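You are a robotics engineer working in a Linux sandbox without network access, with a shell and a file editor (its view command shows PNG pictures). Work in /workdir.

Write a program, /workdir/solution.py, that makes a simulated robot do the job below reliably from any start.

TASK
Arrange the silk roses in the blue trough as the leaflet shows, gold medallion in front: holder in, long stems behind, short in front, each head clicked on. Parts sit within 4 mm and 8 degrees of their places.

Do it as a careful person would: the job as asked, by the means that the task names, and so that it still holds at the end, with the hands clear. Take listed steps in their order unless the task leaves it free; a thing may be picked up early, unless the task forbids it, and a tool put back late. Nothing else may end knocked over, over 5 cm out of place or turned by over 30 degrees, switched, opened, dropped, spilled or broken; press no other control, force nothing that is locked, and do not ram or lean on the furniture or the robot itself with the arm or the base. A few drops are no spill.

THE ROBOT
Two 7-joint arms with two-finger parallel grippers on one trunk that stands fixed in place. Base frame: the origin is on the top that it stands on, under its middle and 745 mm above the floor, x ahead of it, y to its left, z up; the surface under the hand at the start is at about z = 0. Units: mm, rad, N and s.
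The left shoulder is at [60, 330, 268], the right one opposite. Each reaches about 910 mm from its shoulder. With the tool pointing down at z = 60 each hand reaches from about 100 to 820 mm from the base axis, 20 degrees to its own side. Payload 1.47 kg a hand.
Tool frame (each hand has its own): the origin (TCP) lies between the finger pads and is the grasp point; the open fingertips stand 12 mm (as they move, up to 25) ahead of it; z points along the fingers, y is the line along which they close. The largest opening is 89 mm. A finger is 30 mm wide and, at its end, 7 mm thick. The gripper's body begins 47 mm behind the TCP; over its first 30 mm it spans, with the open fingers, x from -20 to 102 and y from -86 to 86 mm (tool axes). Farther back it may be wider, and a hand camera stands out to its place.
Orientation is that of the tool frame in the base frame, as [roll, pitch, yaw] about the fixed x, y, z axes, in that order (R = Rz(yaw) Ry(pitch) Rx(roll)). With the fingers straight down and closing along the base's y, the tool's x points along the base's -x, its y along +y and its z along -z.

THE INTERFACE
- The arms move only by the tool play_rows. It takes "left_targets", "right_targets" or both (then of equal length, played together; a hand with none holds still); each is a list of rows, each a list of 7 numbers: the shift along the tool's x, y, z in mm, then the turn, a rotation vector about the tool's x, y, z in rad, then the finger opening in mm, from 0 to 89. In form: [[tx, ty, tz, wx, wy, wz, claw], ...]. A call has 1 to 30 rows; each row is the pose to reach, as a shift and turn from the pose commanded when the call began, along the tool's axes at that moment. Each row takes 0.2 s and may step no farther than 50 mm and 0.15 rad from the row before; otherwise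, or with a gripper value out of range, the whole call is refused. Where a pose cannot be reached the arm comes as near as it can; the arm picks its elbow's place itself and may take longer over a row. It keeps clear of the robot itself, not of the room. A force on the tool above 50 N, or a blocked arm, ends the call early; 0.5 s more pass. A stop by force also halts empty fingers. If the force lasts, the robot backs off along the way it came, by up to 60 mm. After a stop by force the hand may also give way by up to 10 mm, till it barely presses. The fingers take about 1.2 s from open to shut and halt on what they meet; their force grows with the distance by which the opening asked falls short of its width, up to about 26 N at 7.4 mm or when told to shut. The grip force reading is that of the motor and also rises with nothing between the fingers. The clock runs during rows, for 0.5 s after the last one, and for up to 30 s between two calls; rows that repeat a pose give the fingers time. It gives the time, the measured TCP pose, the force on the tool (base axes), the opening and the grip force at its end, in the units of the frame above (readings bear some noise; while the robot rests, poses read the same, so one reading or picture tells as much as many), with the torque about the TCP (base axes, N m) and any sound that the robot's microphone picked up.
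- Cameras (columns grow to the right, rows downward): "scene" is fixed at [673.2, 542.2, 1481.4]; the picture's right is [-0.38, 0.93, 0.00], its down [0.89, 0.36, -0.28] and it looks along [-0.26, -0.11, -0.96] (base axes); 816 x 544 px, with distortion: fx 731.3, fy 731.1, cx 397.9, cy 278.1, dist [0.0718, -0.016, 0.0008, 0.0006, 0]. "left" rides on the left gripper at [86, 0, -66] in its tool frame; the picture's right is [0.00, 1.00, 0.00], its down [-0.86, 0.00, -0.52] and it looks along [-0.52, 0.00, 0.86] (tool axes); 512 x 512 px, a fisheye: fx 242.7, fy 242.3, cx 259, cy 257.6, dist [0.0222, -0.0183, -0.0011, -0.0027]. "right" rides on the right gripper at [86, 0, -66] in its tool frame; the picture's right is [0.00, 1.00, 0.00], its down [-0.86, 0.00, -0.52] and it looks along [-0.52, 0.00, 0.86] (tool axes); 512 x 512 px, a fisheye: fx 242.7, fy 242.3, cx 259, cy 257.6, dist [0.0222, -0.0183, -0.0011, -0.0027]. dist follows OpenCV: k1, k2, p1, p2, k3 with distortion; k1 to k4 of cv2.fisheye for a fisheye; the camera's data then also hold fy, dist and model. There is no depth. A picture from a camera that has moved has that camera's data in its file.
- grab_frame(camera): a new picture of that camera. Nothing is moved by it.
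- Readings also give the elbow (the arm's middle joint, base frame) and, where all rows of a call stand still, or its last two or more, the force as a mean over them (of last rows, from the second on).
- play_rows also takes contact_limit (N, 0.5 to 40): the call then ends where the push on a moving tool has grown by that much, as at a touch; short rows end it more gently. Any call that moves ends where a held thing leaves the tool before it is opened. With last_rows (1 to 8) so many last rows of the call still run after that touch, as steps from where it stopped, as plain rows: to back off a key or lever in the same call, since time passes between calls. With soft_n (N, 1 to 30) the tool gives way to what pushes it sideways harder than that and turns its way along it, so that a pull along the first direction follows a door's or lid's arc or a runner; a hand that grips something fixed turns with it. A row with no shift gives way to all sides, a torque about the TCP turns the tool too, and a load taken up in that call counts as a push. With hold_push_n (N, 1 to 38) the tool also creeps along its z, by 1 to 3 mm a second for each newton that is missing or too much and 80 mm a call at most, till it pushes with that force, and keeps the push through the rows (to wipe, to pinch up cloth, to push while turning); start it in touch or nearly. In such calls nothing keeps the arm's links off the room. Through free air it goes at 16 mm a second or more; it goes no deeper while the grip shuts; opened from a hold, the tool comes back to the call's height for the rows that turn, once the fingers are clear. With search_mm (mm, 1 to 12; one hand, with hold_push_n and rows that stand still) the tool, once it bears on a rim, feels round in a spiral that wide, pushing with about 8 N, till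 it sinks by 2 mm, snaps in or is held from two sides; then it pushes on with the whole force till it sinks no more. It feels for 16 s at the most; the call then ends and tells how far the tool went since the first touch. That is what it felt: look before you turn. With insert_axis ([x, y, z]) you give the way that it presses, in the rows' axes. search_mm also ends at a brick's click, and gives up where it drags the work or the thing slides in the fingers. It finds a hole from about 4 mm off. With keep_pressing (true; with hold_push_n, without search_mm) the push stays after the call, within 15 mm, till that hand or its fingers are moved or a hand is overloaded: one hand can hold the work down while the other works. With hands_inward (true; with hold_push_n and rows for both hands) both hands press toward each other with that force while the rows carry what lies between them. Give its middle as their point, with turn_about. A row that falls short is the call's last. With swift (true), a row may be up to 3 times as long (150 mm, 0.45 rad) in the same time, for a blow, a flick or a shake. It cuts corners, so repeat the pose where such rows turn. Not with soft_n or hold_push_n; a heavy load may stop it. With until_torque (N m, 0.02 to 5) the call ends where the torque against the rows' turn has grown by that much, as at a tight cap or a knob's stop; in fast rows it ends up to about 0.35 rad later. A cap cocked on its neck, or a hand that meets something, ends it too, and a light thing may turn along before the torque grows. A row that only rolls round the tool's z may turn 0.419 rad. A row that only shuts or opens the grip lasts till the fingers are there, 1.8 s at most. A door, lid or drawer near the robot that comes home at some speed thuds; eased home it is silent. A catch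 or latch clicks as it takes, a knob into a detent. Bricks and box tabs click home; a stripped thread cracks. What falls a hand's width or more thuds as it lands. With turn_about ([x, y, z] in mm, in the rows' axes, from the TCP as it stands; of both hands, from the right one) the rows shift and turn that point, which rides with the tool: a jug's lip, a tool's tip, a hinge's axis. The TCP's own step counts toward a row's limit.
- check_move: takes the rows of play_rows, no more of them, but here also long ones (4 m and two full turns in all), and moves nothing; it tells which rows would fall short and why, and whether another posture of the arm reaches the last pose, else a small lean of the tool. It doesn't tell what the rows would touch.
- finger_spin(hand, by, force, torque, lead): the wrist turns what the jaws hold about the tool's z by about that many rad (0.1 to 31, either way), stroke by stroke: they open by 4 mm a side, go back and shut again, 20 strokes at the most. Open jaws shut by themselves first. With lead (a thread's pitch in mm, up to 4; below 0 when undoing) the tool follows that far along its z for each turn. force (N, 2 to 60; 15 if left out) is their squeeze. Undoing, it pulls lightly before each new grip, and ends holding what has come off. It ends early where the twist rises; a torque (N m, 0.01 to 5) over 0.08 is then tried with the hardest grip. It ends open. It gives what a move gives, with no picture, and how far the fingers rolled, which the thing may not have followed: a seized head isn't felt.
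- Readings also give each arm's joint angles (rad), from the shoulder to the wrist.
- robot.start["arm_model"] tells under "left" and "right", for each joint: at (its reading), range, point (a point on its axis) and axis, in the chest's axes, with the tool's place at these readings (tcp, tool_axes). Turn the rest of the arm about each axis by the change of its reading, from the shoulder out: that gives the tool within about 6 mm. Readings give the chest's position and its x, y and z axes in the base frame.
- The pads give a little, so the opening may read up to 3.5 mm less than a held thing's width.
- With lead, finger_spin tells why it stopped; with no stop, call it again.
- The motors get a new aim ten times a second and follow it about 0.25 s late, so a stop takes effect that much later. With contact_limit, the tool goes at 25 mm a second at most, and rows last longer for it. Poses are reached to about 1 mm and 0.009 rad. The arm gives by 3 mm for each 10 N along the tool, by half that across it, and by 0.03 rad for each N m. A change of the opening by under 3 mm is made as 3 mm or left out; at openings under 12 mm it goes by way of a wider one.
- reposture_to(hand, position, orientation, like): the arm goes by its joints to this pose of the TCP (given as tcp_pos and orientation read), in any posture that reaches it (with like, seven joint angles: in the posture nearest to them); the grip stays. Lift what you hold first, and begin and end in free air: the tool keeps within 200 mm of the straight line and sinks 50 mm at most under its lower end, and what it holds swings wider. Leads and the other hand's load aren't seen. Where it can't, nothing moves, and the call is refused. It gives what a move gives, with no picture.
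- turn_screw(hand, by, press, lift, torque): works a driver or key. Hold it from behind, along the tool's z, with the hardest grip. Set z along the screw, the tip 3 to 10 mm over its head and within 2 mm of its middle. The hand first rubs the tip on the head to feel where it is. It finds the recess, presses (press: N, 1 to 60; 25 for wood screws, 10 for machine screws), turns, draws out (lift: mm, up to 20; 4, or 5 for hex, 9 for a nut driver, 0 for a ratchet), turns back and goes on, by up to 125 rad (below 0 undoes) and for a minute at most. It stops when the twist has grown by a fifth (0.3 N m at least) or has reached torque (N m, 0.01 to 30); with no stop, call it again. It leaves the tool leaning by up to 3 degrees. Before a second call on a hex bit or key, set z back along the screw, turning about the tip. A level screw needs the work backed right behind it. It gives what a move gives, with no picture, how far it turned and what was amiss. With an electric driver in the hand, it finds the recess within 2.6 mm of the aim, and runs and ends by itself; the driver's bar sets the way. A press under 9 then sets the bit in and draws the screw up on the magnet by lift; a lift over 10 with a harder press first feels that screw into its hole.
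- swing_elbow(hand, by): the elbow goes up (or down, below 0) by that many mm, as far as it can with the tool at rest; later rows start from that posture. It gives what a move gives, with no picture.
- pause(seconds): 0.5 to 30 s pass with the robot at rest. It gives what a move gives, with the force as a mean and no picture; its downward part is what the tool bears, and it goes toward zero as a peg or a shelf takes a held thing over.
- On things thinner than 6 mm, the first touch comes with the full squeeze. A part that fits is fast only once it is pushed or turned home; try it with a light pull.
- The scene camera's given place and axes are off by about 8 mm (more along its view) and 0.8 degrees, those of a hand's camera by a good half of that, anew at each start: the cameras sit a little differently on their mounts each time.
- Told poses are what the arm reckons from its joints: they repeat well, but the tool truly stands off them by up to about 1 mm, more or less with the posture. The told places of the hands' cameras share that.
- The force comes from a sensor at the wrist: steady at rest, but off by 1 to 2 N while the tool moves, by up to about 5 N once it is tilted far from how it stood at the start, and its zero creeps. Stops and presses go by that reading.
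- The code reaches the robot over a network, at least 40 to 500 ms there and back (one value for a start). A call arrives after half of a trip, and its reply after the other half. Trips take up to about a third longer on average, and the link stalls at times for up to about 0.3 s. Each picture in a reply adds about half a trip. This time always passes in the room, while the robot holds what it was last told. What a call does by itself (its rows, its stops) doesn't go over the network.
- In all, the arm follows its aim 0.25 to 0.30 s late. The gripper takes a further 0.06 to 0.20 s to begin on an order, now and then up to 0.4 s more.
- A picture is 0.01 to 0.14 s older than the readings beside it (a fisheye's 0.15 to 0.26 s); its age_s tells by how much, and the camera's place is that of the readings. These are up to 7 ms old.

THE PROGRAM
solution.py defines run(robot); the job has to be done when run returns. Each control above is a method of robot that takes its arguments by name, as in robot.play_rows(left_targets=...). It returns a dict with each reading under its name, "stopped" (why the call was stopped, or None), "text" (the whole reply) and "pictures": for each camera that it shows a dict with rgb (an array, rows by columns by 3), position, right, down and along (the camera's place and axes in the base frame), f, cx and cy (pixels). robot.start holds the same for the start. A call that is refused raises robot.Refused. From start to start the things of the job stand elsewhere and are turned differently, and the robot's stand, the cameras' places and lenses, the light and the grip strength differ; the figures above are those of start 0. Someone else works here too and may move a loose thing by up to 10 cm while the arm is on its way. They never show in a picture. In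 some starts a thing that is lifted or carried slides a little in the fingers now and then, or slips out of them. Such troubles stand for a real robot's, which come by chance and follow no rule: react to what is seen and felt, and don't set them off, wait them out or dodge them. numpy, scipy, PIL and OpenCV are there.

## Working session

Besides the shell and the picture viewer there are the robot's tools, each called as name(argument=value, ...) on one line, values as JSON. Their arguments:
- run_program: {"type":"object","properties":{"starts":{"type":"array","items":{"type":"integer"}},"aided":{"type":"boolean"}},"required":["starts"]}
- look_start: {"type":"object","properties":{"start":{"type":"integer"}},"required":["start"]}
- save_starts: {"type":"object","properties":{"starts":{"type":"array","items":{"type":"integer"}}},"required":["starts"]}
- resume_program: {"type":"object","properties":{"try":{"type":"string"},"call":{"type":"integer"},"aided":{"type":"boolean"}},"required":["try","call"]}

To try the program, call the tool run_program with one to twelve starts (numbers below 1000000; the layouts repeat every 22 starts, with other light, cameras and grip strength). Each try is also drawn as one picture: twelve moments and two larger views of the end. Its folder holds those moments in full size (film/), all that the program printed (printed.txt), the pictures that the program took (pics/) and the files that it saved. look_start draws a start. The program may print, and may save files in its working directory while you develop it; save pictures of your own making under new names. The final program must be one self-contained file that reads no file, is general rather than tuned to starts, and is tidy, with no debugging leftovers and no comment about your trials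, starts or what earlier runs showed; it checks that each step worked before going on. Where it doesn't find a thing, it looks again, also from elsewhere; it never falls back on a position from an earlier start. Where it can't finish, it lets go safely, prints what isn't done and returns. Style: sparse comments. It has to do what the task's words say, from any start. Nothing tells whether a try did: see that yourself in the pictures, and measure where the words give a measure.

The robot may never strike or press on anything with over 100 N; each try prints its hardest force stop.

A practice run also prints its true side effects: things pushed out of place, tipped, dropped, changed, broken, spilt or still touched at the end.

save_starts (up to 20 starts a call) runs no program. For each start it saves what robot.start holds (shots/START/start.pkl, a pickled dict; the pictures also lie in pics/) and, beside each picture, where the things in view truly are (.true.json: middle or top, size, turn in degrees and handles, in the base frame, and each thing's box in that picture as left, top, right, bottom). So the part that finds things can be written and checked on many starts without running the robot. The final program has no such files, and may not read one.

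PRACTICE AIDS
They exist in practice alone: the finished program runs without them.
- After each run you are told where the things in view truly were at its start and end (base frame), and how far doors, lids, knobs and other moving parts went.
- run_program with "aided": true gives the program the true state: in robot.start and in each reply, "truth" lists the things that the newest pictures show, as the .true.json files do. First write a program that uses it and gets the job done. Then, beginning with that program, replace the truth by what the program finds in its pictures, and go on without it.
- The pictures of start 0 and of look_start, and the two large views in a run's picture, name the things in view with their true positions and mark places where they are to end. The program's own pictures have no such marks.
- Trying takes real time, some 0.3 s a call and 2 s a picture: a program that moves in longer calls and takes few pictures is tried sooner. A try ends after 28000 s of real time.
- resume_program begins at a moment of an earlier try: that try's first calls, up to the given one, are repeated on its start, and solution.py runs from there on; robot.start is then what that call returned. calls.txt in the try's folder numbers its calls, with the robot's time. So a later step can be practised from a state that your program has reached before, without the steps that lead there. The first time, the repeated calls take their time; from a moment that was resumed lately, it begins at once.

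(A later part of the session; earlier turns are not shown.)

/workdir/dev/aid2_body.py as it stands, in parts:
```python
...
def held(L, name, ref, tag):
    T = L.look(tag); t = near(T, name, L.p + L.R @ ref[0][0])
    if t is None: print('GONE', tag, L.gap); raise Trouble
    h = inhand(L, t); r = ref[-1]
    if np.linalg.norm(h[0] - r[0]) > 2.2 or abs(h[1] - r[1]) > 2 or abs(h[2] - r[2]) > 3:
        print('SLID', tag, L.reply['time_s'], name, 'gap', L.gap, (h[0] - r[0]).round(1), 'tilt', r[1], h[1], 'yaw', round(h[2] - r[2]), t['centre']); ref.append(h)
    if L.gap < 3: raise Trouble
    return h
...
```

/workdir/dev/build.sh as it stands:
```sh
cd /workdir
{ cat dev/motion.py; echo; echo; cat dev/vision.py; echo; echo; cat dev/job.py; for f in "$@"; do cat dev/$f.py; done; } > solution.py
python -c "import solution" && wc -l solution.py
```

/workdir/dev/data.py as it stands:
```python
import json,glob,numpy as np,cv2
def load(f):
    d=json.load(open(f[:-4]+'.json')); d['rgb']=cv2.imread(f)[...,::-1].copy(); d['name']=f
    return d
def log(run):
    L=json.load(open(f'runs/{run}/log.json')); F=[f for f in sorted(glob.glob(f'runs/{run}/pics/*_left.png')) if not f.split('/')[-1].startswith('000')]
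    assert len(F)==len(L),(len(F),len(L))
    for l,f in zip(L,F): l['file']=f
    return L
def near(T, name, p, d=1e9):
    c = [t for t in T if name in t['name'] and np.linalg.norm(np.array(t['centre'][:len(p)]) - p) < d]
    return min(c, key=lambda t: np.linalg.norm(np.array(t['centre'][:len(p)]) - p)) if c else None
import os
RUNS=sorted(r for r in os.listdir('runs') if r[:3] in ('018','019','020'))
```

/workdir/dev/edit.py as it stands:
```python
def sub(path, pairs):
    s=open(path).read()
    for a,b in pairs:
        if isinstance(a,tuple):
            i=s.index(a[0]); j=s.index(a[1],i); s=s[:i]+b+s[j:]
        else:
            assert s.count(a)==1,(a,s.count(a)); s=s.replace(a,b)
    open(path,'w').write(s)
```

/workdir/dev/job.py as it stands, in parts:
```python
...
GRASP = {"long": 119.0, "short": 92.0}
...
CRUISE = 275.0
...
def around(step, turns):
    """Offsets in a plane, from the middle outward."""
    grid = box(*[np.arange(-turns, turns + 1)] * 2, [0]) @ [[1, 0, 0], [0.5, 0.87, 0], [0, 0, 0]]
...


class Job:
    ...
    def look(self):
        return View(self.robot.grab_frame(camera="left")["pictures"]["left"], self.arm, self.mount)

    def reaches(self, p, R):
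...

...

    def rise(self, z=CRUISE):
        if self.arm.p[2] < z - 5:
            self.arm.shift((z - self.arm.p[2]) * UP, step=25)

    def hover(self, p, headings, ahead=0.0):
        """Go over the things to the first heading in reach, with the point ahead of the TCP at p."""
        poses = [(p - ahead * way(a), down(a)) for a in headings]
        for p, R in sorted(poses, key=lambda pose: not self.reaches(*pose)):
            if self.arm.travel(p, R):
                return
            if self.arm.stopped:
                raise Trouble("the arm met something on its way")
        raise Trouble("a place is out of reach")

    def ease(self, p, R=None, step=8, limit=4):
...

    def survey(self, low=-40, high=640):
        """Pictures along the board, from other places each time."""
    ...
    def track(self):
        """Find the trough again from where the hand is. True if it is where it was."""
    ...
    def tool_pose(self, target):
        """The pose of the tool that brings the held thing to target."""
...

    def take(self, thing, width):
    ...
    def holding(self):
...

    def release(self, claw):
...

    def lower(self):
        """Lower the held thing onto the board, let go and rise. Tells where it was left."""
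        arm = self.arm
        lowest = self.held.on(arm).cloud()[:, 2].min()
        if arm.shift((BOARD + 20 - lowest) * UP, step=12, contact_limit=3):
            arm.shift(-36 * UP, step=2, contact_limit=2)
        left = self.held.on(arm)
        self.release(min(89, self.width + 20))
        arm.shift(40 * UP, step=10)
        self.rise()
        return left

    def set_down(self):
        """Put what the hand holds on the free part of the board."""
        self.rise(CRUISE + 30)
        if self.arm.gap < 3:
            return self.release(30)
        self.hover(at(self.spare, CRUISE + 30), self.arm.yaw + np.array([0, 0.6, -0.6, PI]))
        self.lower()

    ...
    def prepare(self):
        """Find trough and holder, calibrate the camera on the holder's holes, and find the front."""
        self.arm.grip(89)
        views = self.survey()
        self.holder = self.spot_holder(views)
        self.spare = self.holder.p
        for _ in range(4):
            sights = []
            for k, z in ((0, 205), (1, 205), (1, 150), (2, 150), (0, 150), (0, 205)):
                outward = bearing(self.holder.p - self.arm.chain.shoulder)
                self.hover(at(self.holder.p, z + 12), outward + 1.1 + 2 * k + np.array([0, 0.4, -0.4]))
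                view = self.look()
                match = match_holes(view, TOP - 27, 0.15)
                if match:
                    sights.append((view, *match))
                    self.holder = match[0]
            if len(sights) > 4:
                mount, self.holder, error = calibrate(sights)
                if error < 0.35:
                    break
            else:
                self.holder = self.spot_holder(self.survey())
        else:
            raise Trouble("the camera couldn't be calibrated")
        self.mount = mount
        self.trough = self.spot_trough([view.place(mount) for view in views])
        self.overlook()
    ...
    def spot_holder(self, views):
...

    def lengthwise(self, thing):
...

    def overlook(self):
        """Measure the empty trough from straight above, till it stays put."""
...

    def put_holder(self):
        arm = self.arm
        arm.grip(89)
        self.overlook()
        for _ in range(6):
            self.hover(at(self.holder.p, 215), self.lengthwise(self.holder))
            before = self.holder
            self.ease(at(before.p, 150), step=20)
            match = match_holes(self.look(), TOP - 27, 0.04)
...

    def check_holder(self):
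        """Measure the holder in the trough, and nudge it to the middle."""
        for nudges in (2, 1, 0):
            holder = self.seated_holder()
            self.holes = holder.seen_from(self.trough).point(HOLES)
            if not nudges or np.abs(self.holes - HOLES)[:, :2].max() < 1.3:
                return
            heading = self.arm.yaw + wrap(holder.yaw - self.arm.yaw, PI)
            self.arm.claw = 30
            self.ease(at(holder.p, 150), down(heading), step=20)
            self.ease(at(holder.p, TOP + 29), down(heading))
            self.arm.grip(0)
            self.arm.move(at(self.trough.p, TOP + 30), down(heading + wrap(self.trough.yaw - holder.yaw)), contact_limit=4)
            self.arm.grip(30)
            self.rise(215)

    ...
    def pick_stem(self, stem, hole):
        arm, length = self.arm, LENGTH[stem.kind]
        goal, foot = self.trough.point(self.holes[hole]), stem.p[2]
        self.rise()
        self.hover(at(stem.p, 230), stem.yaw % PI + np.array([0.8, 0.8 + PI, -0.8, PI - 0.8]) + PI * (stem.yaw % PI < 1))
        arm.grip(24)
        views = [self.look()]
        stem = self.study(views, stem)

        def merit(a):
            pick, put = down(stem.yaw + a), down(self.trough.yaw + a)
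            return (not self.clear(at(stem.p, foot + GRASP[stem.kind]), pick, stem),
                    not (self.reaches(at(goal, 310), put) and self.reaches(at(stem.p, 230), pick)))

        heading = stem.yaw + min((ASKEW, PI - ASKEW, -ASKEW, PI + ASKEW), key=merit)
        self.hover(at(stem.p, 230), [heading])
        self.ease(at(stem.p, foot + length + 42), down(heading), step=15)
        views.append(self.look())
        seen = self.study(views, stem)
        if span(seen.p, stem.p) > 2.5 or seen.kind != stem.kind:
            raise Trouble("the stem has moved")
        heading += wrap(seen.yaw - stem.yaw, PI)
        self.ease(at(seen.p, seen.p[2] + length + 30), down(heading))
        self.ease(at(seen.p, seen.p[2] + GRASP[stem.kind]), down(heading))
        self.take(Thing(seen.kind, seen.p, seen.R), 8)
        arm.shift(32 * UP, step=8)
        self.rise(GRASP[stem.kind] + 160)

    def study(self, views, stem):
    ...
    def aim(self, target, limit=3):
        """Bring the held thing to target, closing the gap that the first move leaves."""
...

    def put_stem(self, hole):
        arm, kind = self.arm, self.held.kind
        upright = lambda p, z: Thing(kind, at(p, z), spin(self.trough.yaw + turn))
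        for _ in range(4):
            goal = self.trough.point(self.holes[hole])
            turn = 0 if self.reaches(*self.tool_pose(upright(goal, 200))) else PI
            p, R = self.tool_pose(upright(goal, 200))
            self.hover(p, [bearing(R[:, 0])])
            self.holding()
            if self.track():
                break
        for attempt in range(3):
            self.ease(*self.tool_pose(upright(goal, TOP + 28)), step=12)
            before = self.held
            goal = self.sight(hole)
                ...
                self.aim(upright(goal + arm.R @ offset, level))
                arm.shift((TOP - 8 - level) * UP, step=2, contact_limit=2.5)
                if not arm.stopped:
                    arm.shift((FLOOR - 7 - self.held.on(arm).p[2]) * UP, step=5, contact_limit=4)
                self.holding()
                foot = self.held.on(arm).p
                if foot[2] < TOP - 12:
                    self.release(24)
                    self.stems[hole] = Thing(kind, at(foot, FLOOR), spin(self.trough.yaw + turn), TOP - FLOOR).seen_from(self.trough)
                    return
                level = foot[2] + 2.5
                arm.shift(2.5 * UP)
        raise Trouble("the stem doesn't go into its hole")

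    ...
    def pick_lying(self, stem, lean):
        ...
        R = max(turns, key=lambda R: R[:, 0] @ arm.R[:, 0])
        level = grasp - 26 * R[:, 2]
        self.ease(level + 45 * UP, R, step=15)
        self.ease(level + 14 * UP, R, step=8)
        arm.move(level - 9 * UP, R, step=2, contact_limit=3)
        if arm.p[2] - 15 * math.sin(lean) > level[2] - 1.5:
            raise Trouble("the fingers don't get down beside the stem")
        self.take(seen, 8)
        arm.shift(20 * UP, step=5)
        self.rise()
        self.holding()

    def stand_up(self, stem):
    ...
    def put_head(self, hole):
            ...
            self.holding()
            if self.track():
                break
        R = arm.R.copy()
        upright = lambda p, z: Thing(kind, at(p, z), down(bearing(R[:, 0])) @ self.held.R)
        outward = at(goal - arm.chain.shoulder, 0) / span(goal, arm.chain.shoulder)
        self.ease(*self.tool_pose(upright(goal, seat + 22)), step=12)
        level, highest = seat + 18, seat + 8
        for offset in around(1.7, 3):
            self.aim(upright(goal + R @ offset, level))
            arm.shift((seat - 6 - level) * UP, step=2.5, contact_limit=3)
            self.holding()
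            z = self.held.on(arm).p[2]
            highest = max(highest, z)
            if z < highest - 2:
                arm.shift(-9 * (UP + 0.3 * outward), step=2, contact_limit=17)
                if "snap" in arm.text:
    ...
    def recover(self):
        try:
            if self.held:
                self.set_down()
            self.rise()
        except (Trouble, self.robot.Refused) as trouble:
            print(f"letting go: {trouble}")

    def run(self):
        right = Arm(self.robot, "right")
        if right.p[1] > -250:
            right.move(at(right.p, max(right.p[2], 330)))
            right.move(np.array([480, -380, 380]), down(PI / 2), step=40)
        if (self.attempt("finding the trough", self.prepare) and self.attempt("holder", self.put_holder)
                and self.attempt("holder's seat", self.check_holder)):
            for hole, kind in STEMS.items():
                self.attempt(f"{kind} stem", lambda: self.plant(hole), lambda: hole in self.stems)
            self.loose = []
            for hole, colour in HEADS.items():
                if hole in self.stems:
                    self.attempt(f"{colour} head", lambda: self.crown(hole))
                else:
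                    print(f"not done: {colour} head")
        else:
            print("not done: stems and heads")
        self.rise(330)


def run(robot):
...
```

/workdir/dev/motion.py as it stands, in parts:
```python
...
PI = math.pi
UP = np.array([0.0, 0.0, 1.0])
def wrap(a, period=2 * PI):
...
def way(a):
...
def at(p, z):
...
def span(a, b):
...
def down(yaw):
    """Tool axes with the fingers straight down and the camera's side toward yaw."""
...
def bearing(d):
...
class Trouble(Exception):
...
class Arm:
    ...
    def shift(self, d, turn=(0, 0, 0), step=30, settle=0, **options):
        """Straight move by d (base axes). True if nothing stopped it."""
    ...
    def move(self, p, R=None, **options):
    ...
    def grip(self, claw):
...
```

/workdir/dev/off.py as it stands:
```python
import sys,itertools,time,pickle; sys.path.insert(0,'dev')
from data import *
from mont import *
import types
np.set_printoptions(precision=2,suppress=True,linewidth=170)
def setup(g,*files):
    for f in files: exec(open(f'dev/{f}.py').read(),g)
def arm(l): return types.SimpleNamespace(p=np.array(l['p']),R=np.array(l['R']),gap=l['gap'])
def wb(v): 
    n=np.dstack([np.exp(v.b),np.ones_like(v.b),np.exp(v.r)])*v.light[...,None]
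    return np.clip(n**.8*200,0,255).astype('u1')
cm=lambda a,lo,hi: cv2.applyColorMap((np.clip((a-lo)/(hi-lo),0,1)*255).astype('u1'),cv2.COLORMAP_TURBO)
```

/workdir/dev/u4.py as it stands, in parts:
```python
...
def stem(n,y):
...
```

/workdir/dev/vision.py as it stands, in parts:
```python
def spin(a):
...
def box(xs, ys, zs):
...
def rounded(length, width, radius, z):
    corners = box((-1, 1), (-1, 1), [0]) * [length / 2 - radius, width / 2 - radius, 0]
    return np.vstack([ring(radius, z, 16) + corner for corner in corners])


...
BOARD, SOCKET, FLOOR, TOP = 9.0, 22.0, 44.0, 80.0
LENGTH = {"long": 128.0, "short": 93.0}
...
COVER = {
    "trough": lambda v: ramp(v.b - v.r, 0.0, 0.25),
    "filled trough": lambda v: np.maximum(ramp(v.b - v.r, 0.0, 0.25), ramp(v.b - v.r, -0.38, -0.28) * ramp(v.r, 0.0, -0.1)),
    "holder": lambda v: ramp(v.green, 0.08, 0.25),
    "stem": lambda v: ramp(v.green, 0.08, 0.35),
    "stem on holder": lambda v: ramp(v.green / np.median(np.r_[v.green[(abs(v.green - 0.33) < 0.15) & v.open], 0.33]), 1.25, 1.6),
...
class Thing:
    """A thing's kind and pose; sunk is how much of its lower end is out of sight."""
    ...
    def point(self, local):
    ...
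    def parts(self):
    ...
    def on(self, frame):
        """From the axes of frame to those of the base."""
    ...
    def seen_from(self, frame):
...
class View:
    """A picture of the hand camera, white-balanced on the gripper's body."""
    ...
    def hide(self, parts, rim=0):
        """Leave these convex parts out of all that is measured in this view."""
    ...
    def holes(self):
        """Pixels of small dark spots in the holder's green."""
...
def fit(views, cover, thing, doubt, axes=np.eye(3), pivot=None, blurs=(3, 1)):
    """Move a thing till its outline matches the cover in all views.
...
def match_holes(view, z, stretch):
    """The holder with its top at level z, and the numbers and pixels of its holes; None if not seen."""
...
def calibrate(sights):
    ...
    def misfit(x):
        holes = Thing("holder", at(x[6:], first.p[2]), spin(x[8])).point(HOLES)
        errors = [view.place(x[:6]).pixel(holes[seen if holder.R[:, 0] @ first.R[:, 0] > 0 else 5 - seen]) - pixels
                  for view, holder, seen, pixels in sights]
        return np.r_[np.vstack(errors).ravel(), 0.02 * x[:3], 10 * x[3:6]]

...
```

View /workdir/v/a.png

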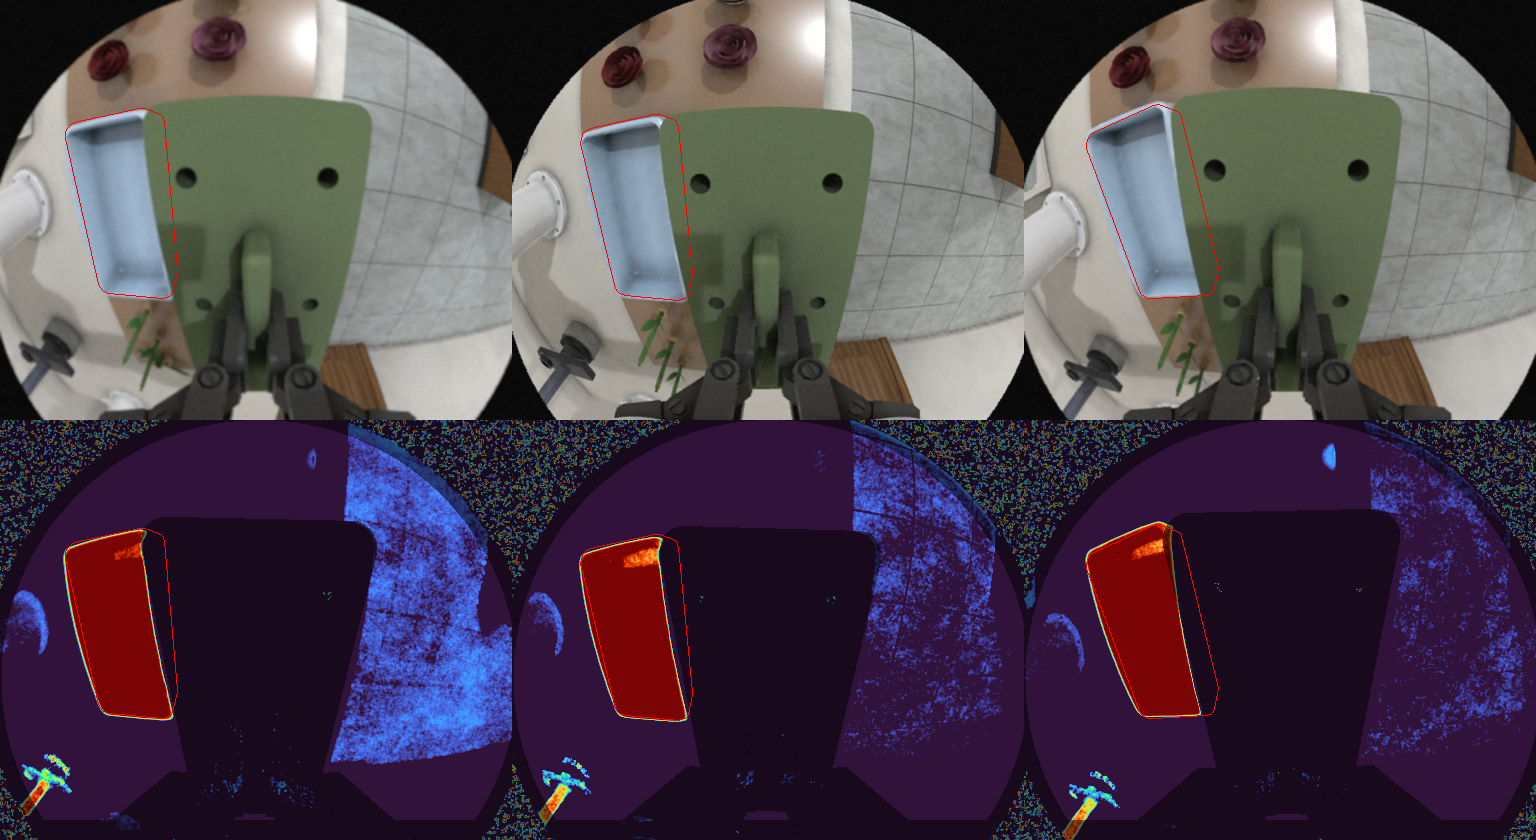

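```bash
cd /workdir && python - <<'E'
import sys; sys.path.insert(0,'dev')
from edit import sub
sub('dev/vision.py',[
("corners = box((-1, 1), (-1, 1), [0]) *","corners = box(np.linspace(-1, 1, 5), (-1, 1), [0]) *"),
("0.02 * x[:3], 10 * x[3:6]","0.04 * x[:3], 30 * x[3:6]"),
])
sub('dev/job.py',[
(("    def rise(","    def hover("),'''    def rise(self, z=CRUISE, gently=0):
        if gently:
            self.arm.shift(gently * UP, step=6)
        for _ in range(3):
            if self.arm.p[2] < z - 5:
                self.arm.shift((z - self.arm.p[2]) * UP, step=25)
        if self.held:
            self.holding()

'''),
("""        arm.shift(40 * UP, step=10)
        self.rise()
""","""        self.rise(gently=40)
"""),
("""        self.rise(CRUISE + 30)
        if self.arm.gap < 3:
            return self.release(30)
""","""        self.rise(CRUISE + 30)
"""),
("""            for k, z in ((0, 205), (1, 205), (1, 150), (2, 150), (0, 150), (0, 205)):
                outward = bearing(self.holder.p - self.arm.chain.shoulder)
                self.hover(at(self.holder.p, z + 12), outward + 1.1 + 2 * k + np.array([0, 0.4, -0.4]))
""","""            for k, z, aside in ((0, 217, 1.3), (1, 217, -1.4), (1, 165, 1.4), (2, 165, 0), (2, 217, 1.3), (0, 165, -1.3)):
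                heading = bearing(self.holder.p - self.arm.chain.shoulder) + 1.1 + 2 * k
                self.hover(at(self.holder.p - 70 * way(heading + aside), z), heading + np.array([0, 0.4, -0.4]))
"""),
("if error < 0.35:","if error < 0.5:"),
(("    def put_holder(","    def check_holder("),'''    def pick_holder(self):
        arm = self.arm
        arm.grip(89)
        self.overlook()
        for _ in range(6):
            self.hover(at(self.holder.p, 215), self.lengthwise(self.holder))
            before = self.holder
            self.ease(at(before.p, 150), step=20)
            match = match_holes(self.look(), TOP - 27, 0.04)
            self.holder = match[0] if match else self.spot_holder(self.survey())
            if match and span(before.p, self.holder.p) < 1.5:
                break
            self.rise(215)
        else:
            raise Trouble("the holder doesn't stay put")
        self.spare = self.holder.p
        heading = arm.yaw + wrap(self.holder.yaw - arm.yaw, PI)
        arm.claw = 40
        self.ease(at(self.holder.p, 115), down(heading), step=15)
        self.ease(at(self.holder.p, 81), down(heading))
        self.take(Thing("holder", self.holder.p, spin(heading)), 10)
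        self.rise(228, gently=20)

    def put_holder(self):
        arm = self.arm
        self.pick_holder()
        for _ in range(2):
            self.track()
            self.hover(at(self.trough.p, 228), sorted(self.lengthwise(self.trough), key=lambda a: abs(wrap(a - arm.yaw))))
            level = lambda p, z: Thing("holder", at(p, z), spin(arm.yaw + wrap(self.trough.yaw - arm.yaw, PI)))
            for z in (150, 135):
                self.holding()
                seen = fit([self.look()], "holder", self.held.on(arm), (3, 1, 5, 0.01, 0.03, 0.05), arm.R, arm.p)
                self.held = seen.seen_from(arm)
                arm.move(*self.tool_pose(level(self.trough.p, z)), step=10, contact_limit=5)
            for offset in around(2.2, 1):
                self.aim(level(self.trough.p + offset, 135), 5)
                if arm.shift(-16 * UP, step=3, contact_limit=5):
                    arm.shift(-46 * UP, step=5, contact_limit=6)
                self.holding()
                if self.held.on(arm).p[2] < TOP + 15:
                    self.release(40)
                    self.filled = True
                    return self.rise(215)
                arm.shift((135 - self.held.on(arm).p[2]) * UP, step=8)
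            self.rise(228)
            self.hover(at(self.spare, 228), self.lengthwise(self.holder))
        raise Trouble("the holder doesn't go into the trough")

'''),
("""        arm.shift(32 * UP, step=8)
        self.rise(GRASP[stem.kind] + 160)
""","""        self.rise(GRASP[stem.kind] + 160, gently=30)
"""),
("""        upright = lambda p, z: Thing(kind, at(p, z), spin(self.trough.yaw + turn))
        for _ in range(4):
            goal = self.trough.point(self.holes[hole])
            turn = 0 if self.reaches(*self.tool_pose(upright(goal, 200))) else PI
""","""        upright = lambda p, z: Thing(kind, at(p, z), spin(self.trough.yaw))
        for _ in range(4):
            goal = self.trough.point(self.holes[hole])
"""),
("Thing(kind, at(foot, FLOOR), spin(self.trough.yaw + turn), TOP - FLOOR)","Thing(kind, at(foot, FLOOR), self.trough.R, TOP - FLOOR)"),
("""        arm.shift(20 * UP, step=5)
        self.rise()
        self.holding()
""","""        self.rise(gently=20)
"""),
("""        arm.shift(20 * UP, step=5)
        self.rise()
""","""        self.rise(gently=20)
"""),
("for offset in around(1.7, 3):","for offset in around(1.7, 1) + around(1.7, 3):"),
(("        try:\n            if self.held:","    def run("),'''        for _ in range(2):
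            try:
                if self.held:
                    self.set_down()
                return self.rise()
            except (Trouble, self.robot.Refused) as trouble:
                print(f"letting go: {trouble}")

'''),
])
E
sh dev/build.sh dbg; grep -n "merit" -A3 dev/job.py | head -8
```

```text
1158 solution.py
292:        def merit(a):
293-            pick, put = down(stem.yaw + a), down(self.trough.yaw + a)
294-            return (not self.clear(at(stem.p, foot + GRASP[stem.kind]), pick, stem),
295-                    not (self.reaches(at(goal, 310), put) and self.reaches(at(stem.p, 230), pick)))
--
297:        heading = stem.yaw + min((ASKEW, PI - ASKEW, -ASKEW, PI + ASKEW), key=merit)
298-        self.hover(at(stem.p, 230), [heading])
299-        self.ease(at(stem.p, foot + length + 42), down(heading), step=15)
```

run_program(starts=[36,38,28,37], aided=true)

```text
start 36: the program ran to its end; ended at 1210 s after 724 calls; force stops 0; side effects: none; picture: runs/024_start36/film.png
truly, at the start (base frame, mm): blue flower trough middle [311.0, 327.0, 47.0], turned 91.0 degrees; green stem holder middle [456.0, 330.0, 43.0], turned 91.0 degrees; long rose stem middle [281.0, -21.0, 22.0], turned 55.0 degrees; long rose stem middle [291.0, 72.0, 73.0], turned -179.0 degrees; long rose stem middle [289.0, 147.0, 73.0], turned -179.0 degrees; short rose stem middle [422.0, -1.0, 56.0], turned -179.0 degrees; short rose stem middle [421.0, 74.0, 56.0], turned -179.0 degrees; short rose stem middle [419.0, 149.0, 56.0], turned -179.0 degrees; white silk rose middle [411.0, 586.0, 42.0], turned 91.0 degrees; red silk rose middle [292.0, 502.0, 42.0], turned 91.0 degrees; white silk rose middle [289.0, 666.0, 42.0], turned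 91.0 degrees; pink silk rose middle [412.0, 504.0, 42.0], turned 91.0 degrees; yellow silk rose middle [409.0, 668.0, 42.0], turned 91.0 degrees; pink silk rose middle [291.0, 584.0, 42.0], turned 91.0 degrees; brown work board middle [356.0, 328.0, 16.0], turned 91.0 degrees; rose leaflet middle [9.0, 658.0, 133.0], turned 89.0 degrees
truly, at the end (base frame, mm): blue flower trough middle [311.0, 327.0, 47.0], turned 91.0 degrees; green stem holder middle [310.0, 329.0, 70.0], turned 91.0 degrees; long rose stem middle [283.0, 262.0, 108.0], turned 97.0 degrees; long rose stem middle [282.0, 329.0, 108.0], turned 97.0 degrees; long rose stem middle [282.0, 393.0, 108.0], turned 91.0 degrees; short rose stem middle [339.0, 264.0, 91.0], turned 91.0 degrees; short rose stem middle [338.0, 330.0, 91.0], turned 93.0 degrees; short rose stem middle [337.0, 396.0, 91.0], turned 91.0 degrees; white silk rose middle [283.0, 262.0, 185.0], turned 93.0 degrees; red silk rose middle [452.0, 339.0, 27.0], turned -165.0 degrees; white silk rose middle [284.0, 392.0, 185.0], turned 92.0 degrees; pink silk rose middle [339.0, 264.0, 150.0], turned 104.0 degrees; yellow silk rose middle [338.0, 330.0, 150.0], turned 93.0 degrees; pink silk rose middle [337.0, 396.0, 150.0], turned 92.0 degrees; brown work board middle [356.0, 328.0, 16.0], turned 91.0 degrees
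red head: the trough isn't seen
red head: the head isn't where it was
red head: the head isn't where it was
red head: the head isn't where it was
not done: red head

start 38: the program ran to its end; ended at 1097 s after 687 calls; force stops 0; side effects: none; picture: runs/024_start38/film.png
truly, at the start (base frame, mm): blue flower trough middle [300.0, 312.0, 47.0], turned 90.0 degrees; green stem holder middle [445.0, 312.0, 43.0], turned 90.0 degrees; long rose stem middle [276.0, -19.0, 73.0], turned -180.0 degrees; long rose stem middle [276.0, 56.0, 73.0], turned -180.0 degrees; long rose stem middle [275.0, 131.0, 73.0], turned -180.0 degrees; short rose stem middle [471.0, -80.0, 11.0], turned 58.0 degrees; short rose stem middle [406.0, 57.0, 56.0], turned -180.0 degrees; short rose stem middle [405.0, 132.0, 56.0], turned -180.0 degrees; white silk rose middle [404.0, 569.0, 42.0], turned 90.0 degrees; red silk rose middle [284.0, 486.0, 42.0], turned 90.0 degrees; white silk rose middle [283.0, 650.0, 42.0], turned 90.0 degrees; pink silk rose middle [404.0, 487.0, 42.0], turned 90.0 degrees; yellow silk rose middle [403.0, 651.0, 42.0], turned 90.0 degrees; pink silk rose middle [284.0, 568.0, 42.0], turned 90.0 degrees; rose leaflet middle [22.0, 658.0, 133.0], turned 97.0 degrees; brown work board middle [345.0, 312.0, 16.0], turned 90.0 degrees
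truly, at the end (base frame, mm): blue flower trough middle [300.0, 312.0, 47.0], turned 90.0 degrees; green stem holder middle [298.0, 313.0, 70.0], turned 90.0 degrees; long rose stem middle [271.0, 248.0, 108.0], turned 97.0 degrees; long rose stem middle [271.0, 314.0, 108.0], turned 94.0 degrees; long rose stem middle [269.0, 379.0, 108.0], turned 91.0 degrees; short rose stem middle [326.0, 248.0, 91.0], turned 88.0 degrees; short rose stem middle [327.0, 313.0, 91.0], turned 90.0 degrees; short rose stem middle [325.0, 380.0, 91.0], turned 90.0 degrees; white silk rose middle [271.0, 248.0, 185.0], turned 90.0 degrees; red silk rose middle [271.0, 314.0, 185.0], turned 91.0 degrees; white silk rose middle [269.0, 379.0, 185.0], turned 91.0 degrees; pink silk rose middle [326.0, 248.0, 150.0], turned 91.0 degrees; yellow silk rose middle [327.0, 313.0, 150.0], turned 91.0 degrees; pink silk rose middle [325.0, 380.0, 150.0], turned 91.0 degrees; brown work board middle [345.0, 312.0, 16.0], turned 90.0 degrees

start 28: the program ran to its end; ended at 1437 s after 961 calls; force stops 0; side effects: none; picture: runs/024_start28/film.png
truly, at the start (base frame, mm): blue flower trough middle [304.0, 350.0, 47.0], turned 93.0 degrees; green stem holder middle [446.0, 337.0, 43.0], turned 89.0 degrees; long rose stem middle [270.0, 11.0, 73.0], turned 179.0 degrees; long rose stem middle [271.0, 86.0, 73.0], turned 179.0 degrees; long rose stem middle [273.0, 161.0, 73.0], turned 179.0 degrees; short rose stem middle [400.0, 8.0, 56.0], turned 179.0 degrees; short rose stem middle [401.0, 83.0, 56.0], turned 179.0 degrees; short rose stem middle [403.0, 158.0, 56.0], turned 179.0 degrees; white silk rose middle [412.0, 595.0, 42.0], turned 89.0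 degrees; red silk rose middle [290.0, 515.0, 42.0], turned 89.0 degrees; white silk rose middle [293.0, 679.0, 42.0], turned 89.0 degrees; pink silk rose middle [410.0, 513.0, 42.0], turned 89.0 degrees; yellow silk rose middle [413.0, 677.0, 42.0], turned 89.0 degrees; pink silk rose middle [292.0, 597.0, 42.0], turned 89.0 degrees; rose leaflet middle [-43.0, 611.0, 133.0], turned 91.0 degrees
truly, at the end (base frame, mm): blue flower trough middle [304.0, 351.0, 47.0], turned 93.0 degrees; green stem holder middle [306.0, 353.0, 70.0], turned 93.0 degrees; long rose stem middle [280.0, 285.0, 108.0], turned 99.0 degrees; long rose stem middle [277.0, 352.0, 108.0], turned 97.0 degrees; long rose stem middle [274.0, 417.0, 108.0], turned 104.0 degrees; short rose stem middle [337.0, 288.0, 91.0], turned 93.0 degrees; short rose stem middle [334.0, 354.0, 91.0], turned 92.0 degrees; white silk rose middle [447.0, 329.0, 27.0], turned 150.0 degrees; red silk rose middle [429.0, 275.0, 30.0], turned 112.0 degrees; white silk rose middle [293.0, 679.0, 42.0], turned 89.0 degrees; pink silk rose middle [337.0, 288.0, 150.0], turned 92.0 degrees; yellow silk rose middle [334.0, 354.0, 150.0], turned 92.0 degrees; pink silk rose middle [331.0, 420.0, 150.0], turned 91.0 degrees; brown work board middle [347.0, 339.0, 16.0], turned 89.0 degrees
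white head: the trough isn't seen
white head: the trough isn't seen
white head: the trough isn't seen
white head: the trough isn't seen
not done: white head
red head: the trough isn't seen
red head: none is seen
red head: none is seen
red head: the head isn't where it was
not done: red head
white head: the head doesn't click on
white head: the head has moved
white head: the head isn't where it was
white head: the head has moved
not done: white head

start 37: the program ran to its end; ended at 845 s after 587 calls; force stops 0; side effects: none; picture: runs/024_start37/film.png
truly, at the start (base frame, mm): blue flower trough middle [287.0, 340.0, 47.0], turned -102.0 degrees; green stem holder middle [439.0, 308.0, 43.0], turned 87.0 degrees; long rose stem middle [251.0, -11.0, 73.0], turned 177.0 degrees; long rose stem middle [255.0, 64.0, 73.0], turned 177.0 degrees; long rose stem middle [259.0, 138.0, 73.0], turned 177.0 degrees; short rose stem middle [381.0, -19.0, 56.0], turned 177.0 degrees; short rose stem middle [385.0, 56.0, 56.0], turned 177.0 degrees; short rose stem middle [389.0, 131.0, 56.0], turned 177.0 degrees; white silk rose middle [414.0, 567.0, 42.0], turned 87.0 degrees; red silk rose middle [290.0, 492.0, 42.0], turned 87.0 degrees; white silk rose middle [299.0, 656.0, 42.0], turned 87.0 degrees; pink silk rose middle [409.0, 485.0, 42.0], turned 87.0 degrees; yellow silk rose middle [419.0, 649.0, 42.0], turned 87.0 degrees; pink silk rose middle [294.0, 574.0, 42.0], turned 87.0 degrees; rose leaflet middle [33.0, 667.0, 133.0], turned 91.0 degrees; brown work board middle [340.0, 314.0, 16.0], turned 87.0 degrees
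truly, at the end (base frame, mm): blue flower trough middle [287.0, 340.0, 47.0], turned -102.0 degrees; green stem holder middle [289.0, 339.0, 70.0], turned 78.0 degrees; long rose stem middle [330.0, 398.0, 108.0], turned -100.0 degrees; long rose stem middle [316.0, 333.0, 108.0], turned -101.0 degrees; long rose stem middle [301.0, 270.0, 108.0], turned -102.0 degrees; short rose stem middle [276.0, 409.0, 91.0], turned -101.0 degrees; short rose stem middle [261.0, 345.0, 91.0], turned -102.0 degrees; short rose stem middle [247.0, 280.0, 91.0], turned -101.0 degrees; white silk rose middle [330.0, 398.0, 185.0], turned 76.0 degrees; red silk rose middle [316.0, 333.0, 185.0], turned 76.0 degrees; white silk rose middle [299.0, 271.0, 185.0], turned 74.0 degrees; pink silk rose middle [276.0, 409.0, 150.0], turned 76.0 degrees; yellow silk rose middle [261.0, 345.0, 150.0], turned 75.0 degrees; pink silk rose middle [247.0, 280.0, 150.0], turned 76.0 degrees; brown work board middle [340.0, 314.0, 16.0], turned 87.0 degrees
```

```bash
cd /workdir && grep -h "calibrate\|seated\|lower\|pick_lying\|best_fit.*/[89]\|slip\|left the" runs/024_start36/dbg.txt runs/024_start38/dbg.txt runs/024_start28/dbg.txt runs/024_start37/dbg.txt | tr -s ' ' | cut -c1-170; for s in 36 28; do echo; grep "fit track\|TROUBLE\|fit crown\|check_stem" runs/024_start$s/dbg.txt | grep -v look | tr -s ' ' | sed 's/ spill [0-9.-]*//'| cut -c1-140 | awk '$1>200'; done
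```

```text
 48.9 calibrate 6 [ 1.07 -0.39 0.66 -7.51 3.78 -1.94] 0.17811874636694708 err [0.29 0.05 0. ] yaw 0.1 tilt 0.0/0
 103.9 look 21 seated_holder<g [312.2 287.2 215. ] 1.59 88.4
 103.9 fit seated_holder trough [310.93 327.24 0. ] d [-0.25 0.05 0. ] dyaw -0.1 share 0.98 spill 0.02 err [-0.07 0.24 -0. ] yaw 0.0 tilt 0.0/0
 103.9 seated_holder [-66. -28.91 80. 65.9 27.32 80. ]
 122.8 fit best_fit long [226.16 16.78 22.36] d [0.16 0.01 0.41] dyaw -0.2 share 0.88 spill 0.26 err [-1.32 1.21 1.64] yaw 0.3 tilt 88.9/89
 240.7 look 42 pick_lying<stand_up [279. -18.7 109.4] 0.59 20.0
 253.2 look 43 pick_lying<stand_up [278.4 -19.6 109.1] -1.81 20.0
 253.2 fit best_fit long [212.69 7.69 18.11] d [ 0.18 -0.02 -0.41] dyaw -0.1 share 0.93 spill 0.15 err [-1.49 0.64 2.95] yaw 0.2 tilt 85.7/86
 315.1 lower long [455.13 423.96 17.81] lean 85.7
 323.8 look 44 pick_lying<stand_up [456.5 360. 110.6] -0.35 19.7
 334.7 look 45 pick_lying<stand_up [456. 360.3 109.4] -2.75 19.7
 334.7 fit best_fit long [457.46 423.06 25.53] d [0.08 0.16 0.35] dyaw -0.2 share 0.92 spill 0.14 err [-0.4 1.3 1.97] yaw -0.1 tilt 95.0/95
 375.0 lower long [455.09 331.08 7.45] lean 0.4
 951.8 lower red [455.76 330.08 90.9 ] lean 0.5
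 47.0 calibrate 6 [-0.53 3.24 -0.33 -3.74 4.67 0.68] 0.12699287231244177 err [0.58 0.74 0. ] yaw 0.3 tilt 0.0/0
 99.5 look 21 seated_holder<g [301.2 271.6 214.9] 1.57 88.4
 99.5 fit seated_holder trough [300.33 312.11 0. ] d [-0.18 0.32 0. ] dyaw 0.1 share 0.98 spill 0.02 err [ 0.33 0.11 -0. ] yaw 0.3 tilt 0.0/0
 99.5 seated_holder [-65.21 -27.52 80. 66.82 28.4 80. ]
 118.2 fit best_fit short [432.4 -54.95 18.28] d [ 0.16 0.44 -0.92] dyaw -1.2 share 0.81 spill 0.20 err [ 0.31 0.69 -0.08] yaw -0.6 tilt 99.1/96
 611.0 look 65 pick_lying<stand_up [471.6 -78.8 110.4] 0.64 19.6
 621.7 look 66 pick_lying<stand_up [471.9 -78.7 109.9] -1.76 19.6
 621.7 fit best_fit short [431.44 -54.62 17.44] d [-0.18 0.14 -0.24] dyaw -0.0 share 0.93 spill 0.20 err [-0.18 1.05 2.05] yaw 0.3 tilt 95.4/96
 665.6 lower short [446.95 229.7 26.36] lean 95.7
 677.9 look 67 pick_lying<stand_up [446.9 275.7 110.5] -3.02 20.4
 689.8 look 68 pick_lying<stand_up [446.7 276.2 110.4] 0.37 20.4
 689.8 fit best_fit short [447.67 227.05 14.41] d [ 0.03 -0.18 0.1 ] dyaw -0.0 share 0.92 spill 0.12 err [ 1.6 -1.83 2.27] yaw 0.4 tilt 82.8/84
 729.5 lower short [444.91 311.73 7.55] lean 0.3
 47.8 calibrate 6 [-0.7 2.11 2.94 -1.98 -1.87 -0.03] 0.22069420415191499 err [0.48 0.06 0. ] yaw -0.0 tilt 0.0/0
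 97.6 look 21 seated_holder<g [306.5 309.8 214.5] 1.62 88.7
 97.6 fit seated_holder trough [303.59 349.72 0. ] d [-0.2 0.06 0. ] dyaw 0.0 share 0.98 spill 0.01 err [-0.41 -0.28 0. ] yaw -0.0 tilt 0.0/0
 97.6 seated_holder [-66.67 -28.12 80. 65.65 27.14 80. ]
 615.5 lower white [446.71 336.5 93.5 ] lean 0.0
 697.0 lower white [446.97 336.32 92.5 ] lean 0.2
 766.0 lower white [446.35 336.71 94. ] lean 0.1
 838.0 lower white [447.17 336.91 93.2 ] lean 0.1
 907.9 lower red [446.82 336. 92.1 ] lean 0.1
1334.6 lower white [447.28 337.24 61.5 ] lean 0.3
 47.7 calibrate 6 [ 3.75 3.15 -8.35 -5.07 4.13 3.11] 0.23381123821739638 err [-0.29 1.05 0. ] yaw -0.4 tilt 0.0/0
 110.5 look 22 seated_holder<g [277.5 301.5 214.9] 1.36 88.4
 110.5 fit seated_holder trough [286.24 340.82 0. ] d [0.02 0.34 0. ] dyaw -0.1 share 0.99 spill 0.02 err [-0.76 0.82 -0. ] yaw -0.1 tilt 0.0/0
 110.5 seated_holder [-66.28 -27.74 80. 65.92 27.78 80. ]

 202.6 fit track trough [311.19 327.12 0. ] d [ 0.26 -0.12 0. ] dyaw 0.0 share 0.97 err [ 0.19 0.12 -0. ] yaw 0.0 tilt 0.0/0
 221.3 fit check_stem long [281.84 331.33 49.87] d [-2.24 5.33 5.87] dyaw -6.2 share 0.94 err [-0.16 3.33 5.87] yaw -6.2 tilt 0.0/0
 232.0 fit check_stem long [282.81 330.16 48.65] d [-1.28 4.16 4.65] dyaw 3.2 share 0.95 err [-0.19 2.16 4.65] yaw -2.8 tilt 0.0/0
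 413.3 fit track trough [311.06 327.19 0. ] d [ 0.13 -0.05 0. ] dyaw -0.1 share 0.97 err [ 0.06 0.19 -0. ] yaw -0.1 tilt 0.0/0
 445.3 fit check_stem long [283.5 263.52 42.98] d [-1.7 1.86 -1.02] dyaw 6.5 share 0.92 err [ 0.5 0.52 -1.02] yaw -1.5 tilt 0.0/0
 455.8 fit check_stem long [283.99 262.86 39.89] d [-1.21 1.2 -4.11] dyaw -5.2 share 0.92 err [-0.01 -0.14 -4.11] yaw -7.2 tilt 0.0/0
 466.4 fit check_stem long [284.58 263.73 42.03] d [-0.62 2.07 -1.97] dyaw 2.8 share 0.91 err [-0.42 0.73 -1.97] yaw -3.2 tilt 0.0/0
 493.0 fit track trough [311.12 328.2 0. ] d [0.19 0.96 0. ] dyaw 0.1 share 0.97 err [ 0.12 1.2 -0. ] yaw 0.1 tilt 0.0/0
 511.5 fit check_stem short [335.88 397.91 48.84] d [-2.8 2.76 4.84] dyaw -2.3 share 0.97 err [-1.12 2.91 4.34] yaw -2.3 tilt 0.0/0
 538.7 fit track trough [311.09 326.91 0. ] d [ 0.16 -0.33 0. ] dyaw 0.0 share 0.96 err [ 0.09 -0.09 -0. ] yaw 0.0 tilt 0.0/0
 557.3 fit check_stem short [337.2 331.41 47.66] d [-1.81 1.91 3.66] dyaw 13.1 share 0.97 err [-0.8 2.41 3.16] yaw -0.9 tilt 0.0/0
 567.9 fit check_stem short [338.13 332.17 49.54] d [-0.88 2.67 5.54] dyaw -0.8 share 0.96 err [-0.87 3.17 5.04] yaw -1.8 tilt 0.0/0
 594.8 fit track trough [311.06 327.47 0. ] d [0.13 0.23 0. ] dyaw 0.0 share 0.96 err [ 0.06 0.47 -0. ] yaw 0.0 tilt 0.0/0
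 613.4 fit check_stem short [340.02 264.31 43.48] d [-1.24 0.7 -0.52] dyaw -1.4 share 0.96 err [ 0.02 1.31 -1.02] yaw -1.4 tilt 0.0/0
 666.0 fit track trough [310.66 327.53 0. ] d [-0.27 0.29 0. ] dyaw 0.1 share 0.97 err [-0.34 0.53 -0. ] yaw 0.1 tilt 0.0/0
 680.3 fit crown pink [340.23 261.96 158. ] d [-1.03 -1.65 0. ] dyaw 0.0 share 0.98 err [ 0.23 -2.04 -2.5 ] yaw 76.0 tilt 0.0/0
 708.8 fit track trough [310.65 327.14 0. ] d [-0.28 -0.1 0. ] dyaw 0.0 share 0.96 err [-0.35 0.14 -0. ] yaw 0.0 tilt 0.0/0
 725.3 fit crown yellow [336.17 328.49 158. ] d [-2.85 -1.01 0. ] dyaw 0.0 share 0.97 err [ 0.17 -1.51 -2.5 ] yaw 88.0 tilt 0.0/0
 749.2 fit track trough [310.69 328.13 0. ] d [-0.24 0.89 0. ] dyaw 0.2 share 0.93 err [-0.31 1.13 -0. ] yaw 0.3 tilt 0.0/0
 828.6 fit crown pink [337.95 394.1 158. ] d [-0.73 -1.05 0. ] dyaw 0.0 share 0.99 err [-0.05 -1.9 -2.5 ] yaw 88.0 tilt 0.0/0
 856.2 fit track trough [311.48 327.9 0. ] d [0.55 0.67 0. ] dyaw -0.0 share 0.83 err [ 0.48 0.9 -0. ] yaw -0.0 tilt 0.0/0
 894.5 fit crown white [283.91 261.25 193. ] d [-1.3 -0.42 0. ] dyaw 0.0 share 0.99 err [-0.09 -0.75 -2.5 ] yaw 88.0 tilt 0.0/0
 917.4 fit track trough [311.29 326.85 0. ] d [ 0.36 -0.39 0. ] dyaw 0.2 share 0.79 err [ 0.29 -0.15 -0. ] yaw 0.2 tilt 0.0/0
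 917.4 fit track trough [311.17 326.83 0. ] d [-0.11 -0.02 0. ] dyaw -0.0 share 0.79 err [ 0.17 -0.17 -0. ] yaw 0.2 tilt 0.0/0
 931.5 TROUBLE the trough isn't seen
 981.2 TROUBLE the head isn't where it was
1017.2 TROUBLE the head isn't where it was
1048.5 TROUBLE the head isn't where it was
1098.5 fit track trough [311.14 327.74 0. ] d [0.21 0.5 0. ] dyaw 0.0 share 0.83 err [ 0.14 0.74 -0. ] yaw 0.1 tilt 0.0/0
1204.0 fit crown white [284.96 390.84 193. ] d [ 1.51 -0.82 0. ] dyaw 0.0 share 0.99 err [ 0.96 -1.16 -2.5 ] yaw 88.0 tilt 0.0/2

 208.4 fit check_stem long [275.11 352.64 54.53] d [-1.31 3.05 10.53] dyaw -5.1 share 0.90 err [-0.89 3.64 10.53] yaw -5.1 tilt 0.0/2
 218.1 fit check_stem long [275.6 352.62 53.61] d [-0.82 3.03 9.61] dyaw 4.3 share 0.93 err [-1.4 3.62 9.61] yaw -0.7 tilt 0.0/2
 227.8 fit check_stem long [276.37 353.33 53.05] d [-0.05 3.74 9.05] dyaw -0.9 share 0.89 err [-0.63 4.33 9.05] yaw -3.9 tilt 0.0/3
 251.7 fit track trough [304.3 348.95 0. ] d [ 0.71 -0.77 0. ] dyaw -0.1 share 0.94 err [ 0.3 -1.05 0. ] yaw -0.1 tilt 0.0/0
 274.6 fit check_stem long [276.97 285.21 42.15] d [-1.52 1.36 -1.85] dyaw -4.8 share 0.92 err [-0.03 0.21 -1.85] yaw -4.8 tilt 0.0/0
 284.3 fit check_stem long [277.12 285.61 43.09] d [-1.37 1.75 -0.91] dyaw 1.6 share 0.92 err [ 0.12 0.61 -0.91] yaw -3.4 tilt 0.0/0
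 309.0 fit track trough [302.68 350.44 0. ] d [-0.91 0.73 0. ] dyaw -0.2 share 0.95 err [-1.32 0.44 -0. ] yaw -0.3 tilt 0.0/0
 324.0 fit check_stem short [326.5 421.4 48.13] d [-2.21 2.36 4.13] dyaw -1.9 share 0.95 err [-1.5 2.4 3.63] yaw -1.9 tilt 0.0/0
 349.3 fit track trough [303.43 349.05 0. ] d [-0.16 -0.67 0. ] dyaw 0.1 share 0.95 err [-0.57 -0.95 0. ] yaw 0.1 tilt 0.0/0
 366.5 fit check_stem short [329.09 354.86 48.29] d [-2.68 2.31 4.29] dyaw -1.9 share 0.94 err [-1.91 1.86 3.79] yaw -1.9 tilt 0.0/0
 391.6 fit track trough [304.06 350.27 0. ] d [0.48 0.55 0. ] dyaw -0.1 share 0.93 err [0.06 0.27 0. ] yaw -0.1 tilt 0.0/0
 408.6 fit check_stem short [333.42 287.54 44.85] d [-1. 0.82 0.85] dyaw -0.9 share 0.95 err [-0.58 1.54 0.35] yaw -0.9 tilt 0.0/0
 457.1 fit track trough [303.06 349.2 0. ] d [-0.53 -0.51 0. ] dyaw 0.1 share 0.93 err [-0.94 -0.8 0. ] yaw 0.1 tilt 0.0/0
 472.8 fit crown pink [333.27 285.51 158. ] d [-1.14 -1.21 0. ] dyaw 0.0 share 0.98 err [ 0.27 -1.49 -2.5 ] yaw 88.0 tilt 0.0/0
 499.0 fit track trough [302.75 349.22 0. ] d [-0.83 -0.49 0. ] dyaw -0.0 share 0.91 err [-1.25 -0.78 0. ] yaw -0.0 tilt 0.0/0
 517.9 fit crown yellow [331.98 351.79 158. ] d [ 0.21 -0.77 0. ] dyaw 0.0 share 0.97 err [-0.02 -1.21 -2.5 ] yaw 88.0 tilt 0.0/0
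 546.1 fit track trough [303.26 350.02 0. ] d [-0.33 0.3 0. ] dyaw 0.1 share 0.91 err [-0.74 0.02 0. ] yaw 0.1 tilt 0.0/0
 561.8 fit crown pink [327.64 417.61 158. ] d [-1.07 -1.43 0. ] dyaw 0.0 share 0.99 err [ 0.64 -1.39 -2.5 ] yaw 89.0 tilt 0.0/0
 586.9 fit track trough [303.58 349.8 0. ] d [-0.01 0.09 0. ] dyaw -0.1 share 0.73 err [-0.42 -0.2 0. ] yaw -0.1 tilt 0.0/0
 586.9 fit track trough [303.61 349.81 0. ] d [0.03 0. 0. ] dyaw -0.0 share 0.73 err [-0.39 -0.19 0. ] yaw -0.1 tilt 0.0/0
 597.8 TROUBLE the trough isn't seen
 658.2 fit track trough [303.95 349.93 0. ] d [0.37 0.21 0. ] dyaw -0.0 share 0.69 err [-0.05 -0.07 -0. ] yaw -0.1 tilt 0.0/0
 658.2 fit track trough [303.95 349.94 0. ] d [-0.01 0.01 0. ] dyaw -0.0 share 0.69 err [-0.05 -0.06 -0. ] yaw -0.1 tilt 0.0/0
 674.8 TROUBLE the trough isn't seen
 736.6 fit track trough [303.79 349.8 0. ] d [0.2 0.08 0. ] dyaw 0.0 share 0.66 err [-0.21 -0.2 0. ] yaw 0.0 tilt 0.0/0
 736.6 fit track trough [303.79 349.74 0. ] d [ 0. -0.06 0. ] dyaw -0.0 share 0.66 err [-0.21 -0.26 0. ] yaw -0.0 tilt 0.0/0
 748.2 TROUBLE the trough isn't seen
 808.8 fit track trough [303.92 349.51 0. ] d [ 0.33 -0.21 0. ] dyaw -0.1 share 0.67 err [-0.08 -0.49 0. ] yaw -0.1 tilt 0.0/0
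 808.8 fit track trough [303.87 349.53 0. ] d [-0.05 0.02 0. ] dyaw 0.0 share 0.67 err [-0.13 -0.47 0. ] yaw -0.1 tilt 0.0/0
 820.2 TROUBLE the trough isn't seen
 875.3 fit track trough [304.08 349.11 0. ] d [ 0.5 -0.6 0. ] dyaw 0.0 share 0.73 err [ 0.08 -0.89 -0. ] yaw -0.0 tilt 0.0/0
 875.3 fit track trough [304.04 349.12 0. ] d [-0.05 0. 0. ] dyaw -0.0 share 0.73 err [ 0.04 -0.88 0. ] yaw -0.0 tilt 0.0/0
 888.2 TROUBLE the trough isn't seen
 920.6 TROUBLE none is seen
 935.3 TROUBLE none is seen
 964.2 TROUBLE the head isn't where it was
1009.1 fit track trough [303.9 350.62 0. ] d [0.32 0.91 0. ] dyaw 0.3 share 0.81 err [-0.1 0.62 -0. ] yaw 0.3 tilt 0.0/0
1313.2 TROUBLE the head doesn't click on
1362.2 TROUBLE the head has moved
1396.0 TROUBLE the head isn't where it was
1427.0 TROUBLE the head has moved
```

```bash
cd /workdir && cat > dev/w8.py <<'E'
from off import *
setup(globals(),'motion','vision')
def things(l): return [Thing(k,p,np.array(R),36 if k in LENGTH else -np.inf) for k,p,R in l['placed']]
ims=[]
for run,t0,cov in (('024_start36',917.4,'filled trough'),('024_start28',736.6,'filled trough'),('024_start28',208.4,'stem on holder'),('024_start36',455.8,'stem on holder')):
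    l=min(log(run),key=lambda l:abs(l['t']-t0)); v=View(load(l['file']),arm(l),np.array(l['mount'])); a=Thing('x',l['p'],np.array(l['R']))
    if l['held']: v.hide([p for t in things(l)+[Thing(l['held'][0],l['held'][1],np.array(l['held'][2])).on(a)] for p in t.parts()],3)
    im=wb(v); im2=cm(COVER[cov](v),0,1); im2[~v.open]//=2
    c=np.s_[20:340,90:410] if l['held'] else np.s_[110:290,170:350]
    ims.append(np.vstack([cv2.resize(m[c],(380,380),interpolation=cv2.INTER_CUBIC) for m in (im,im2)]))
cv2.imwrite('v/a.png',np.hstack(ims))
E
python dev/w8.py
```

```text
(no output)
```

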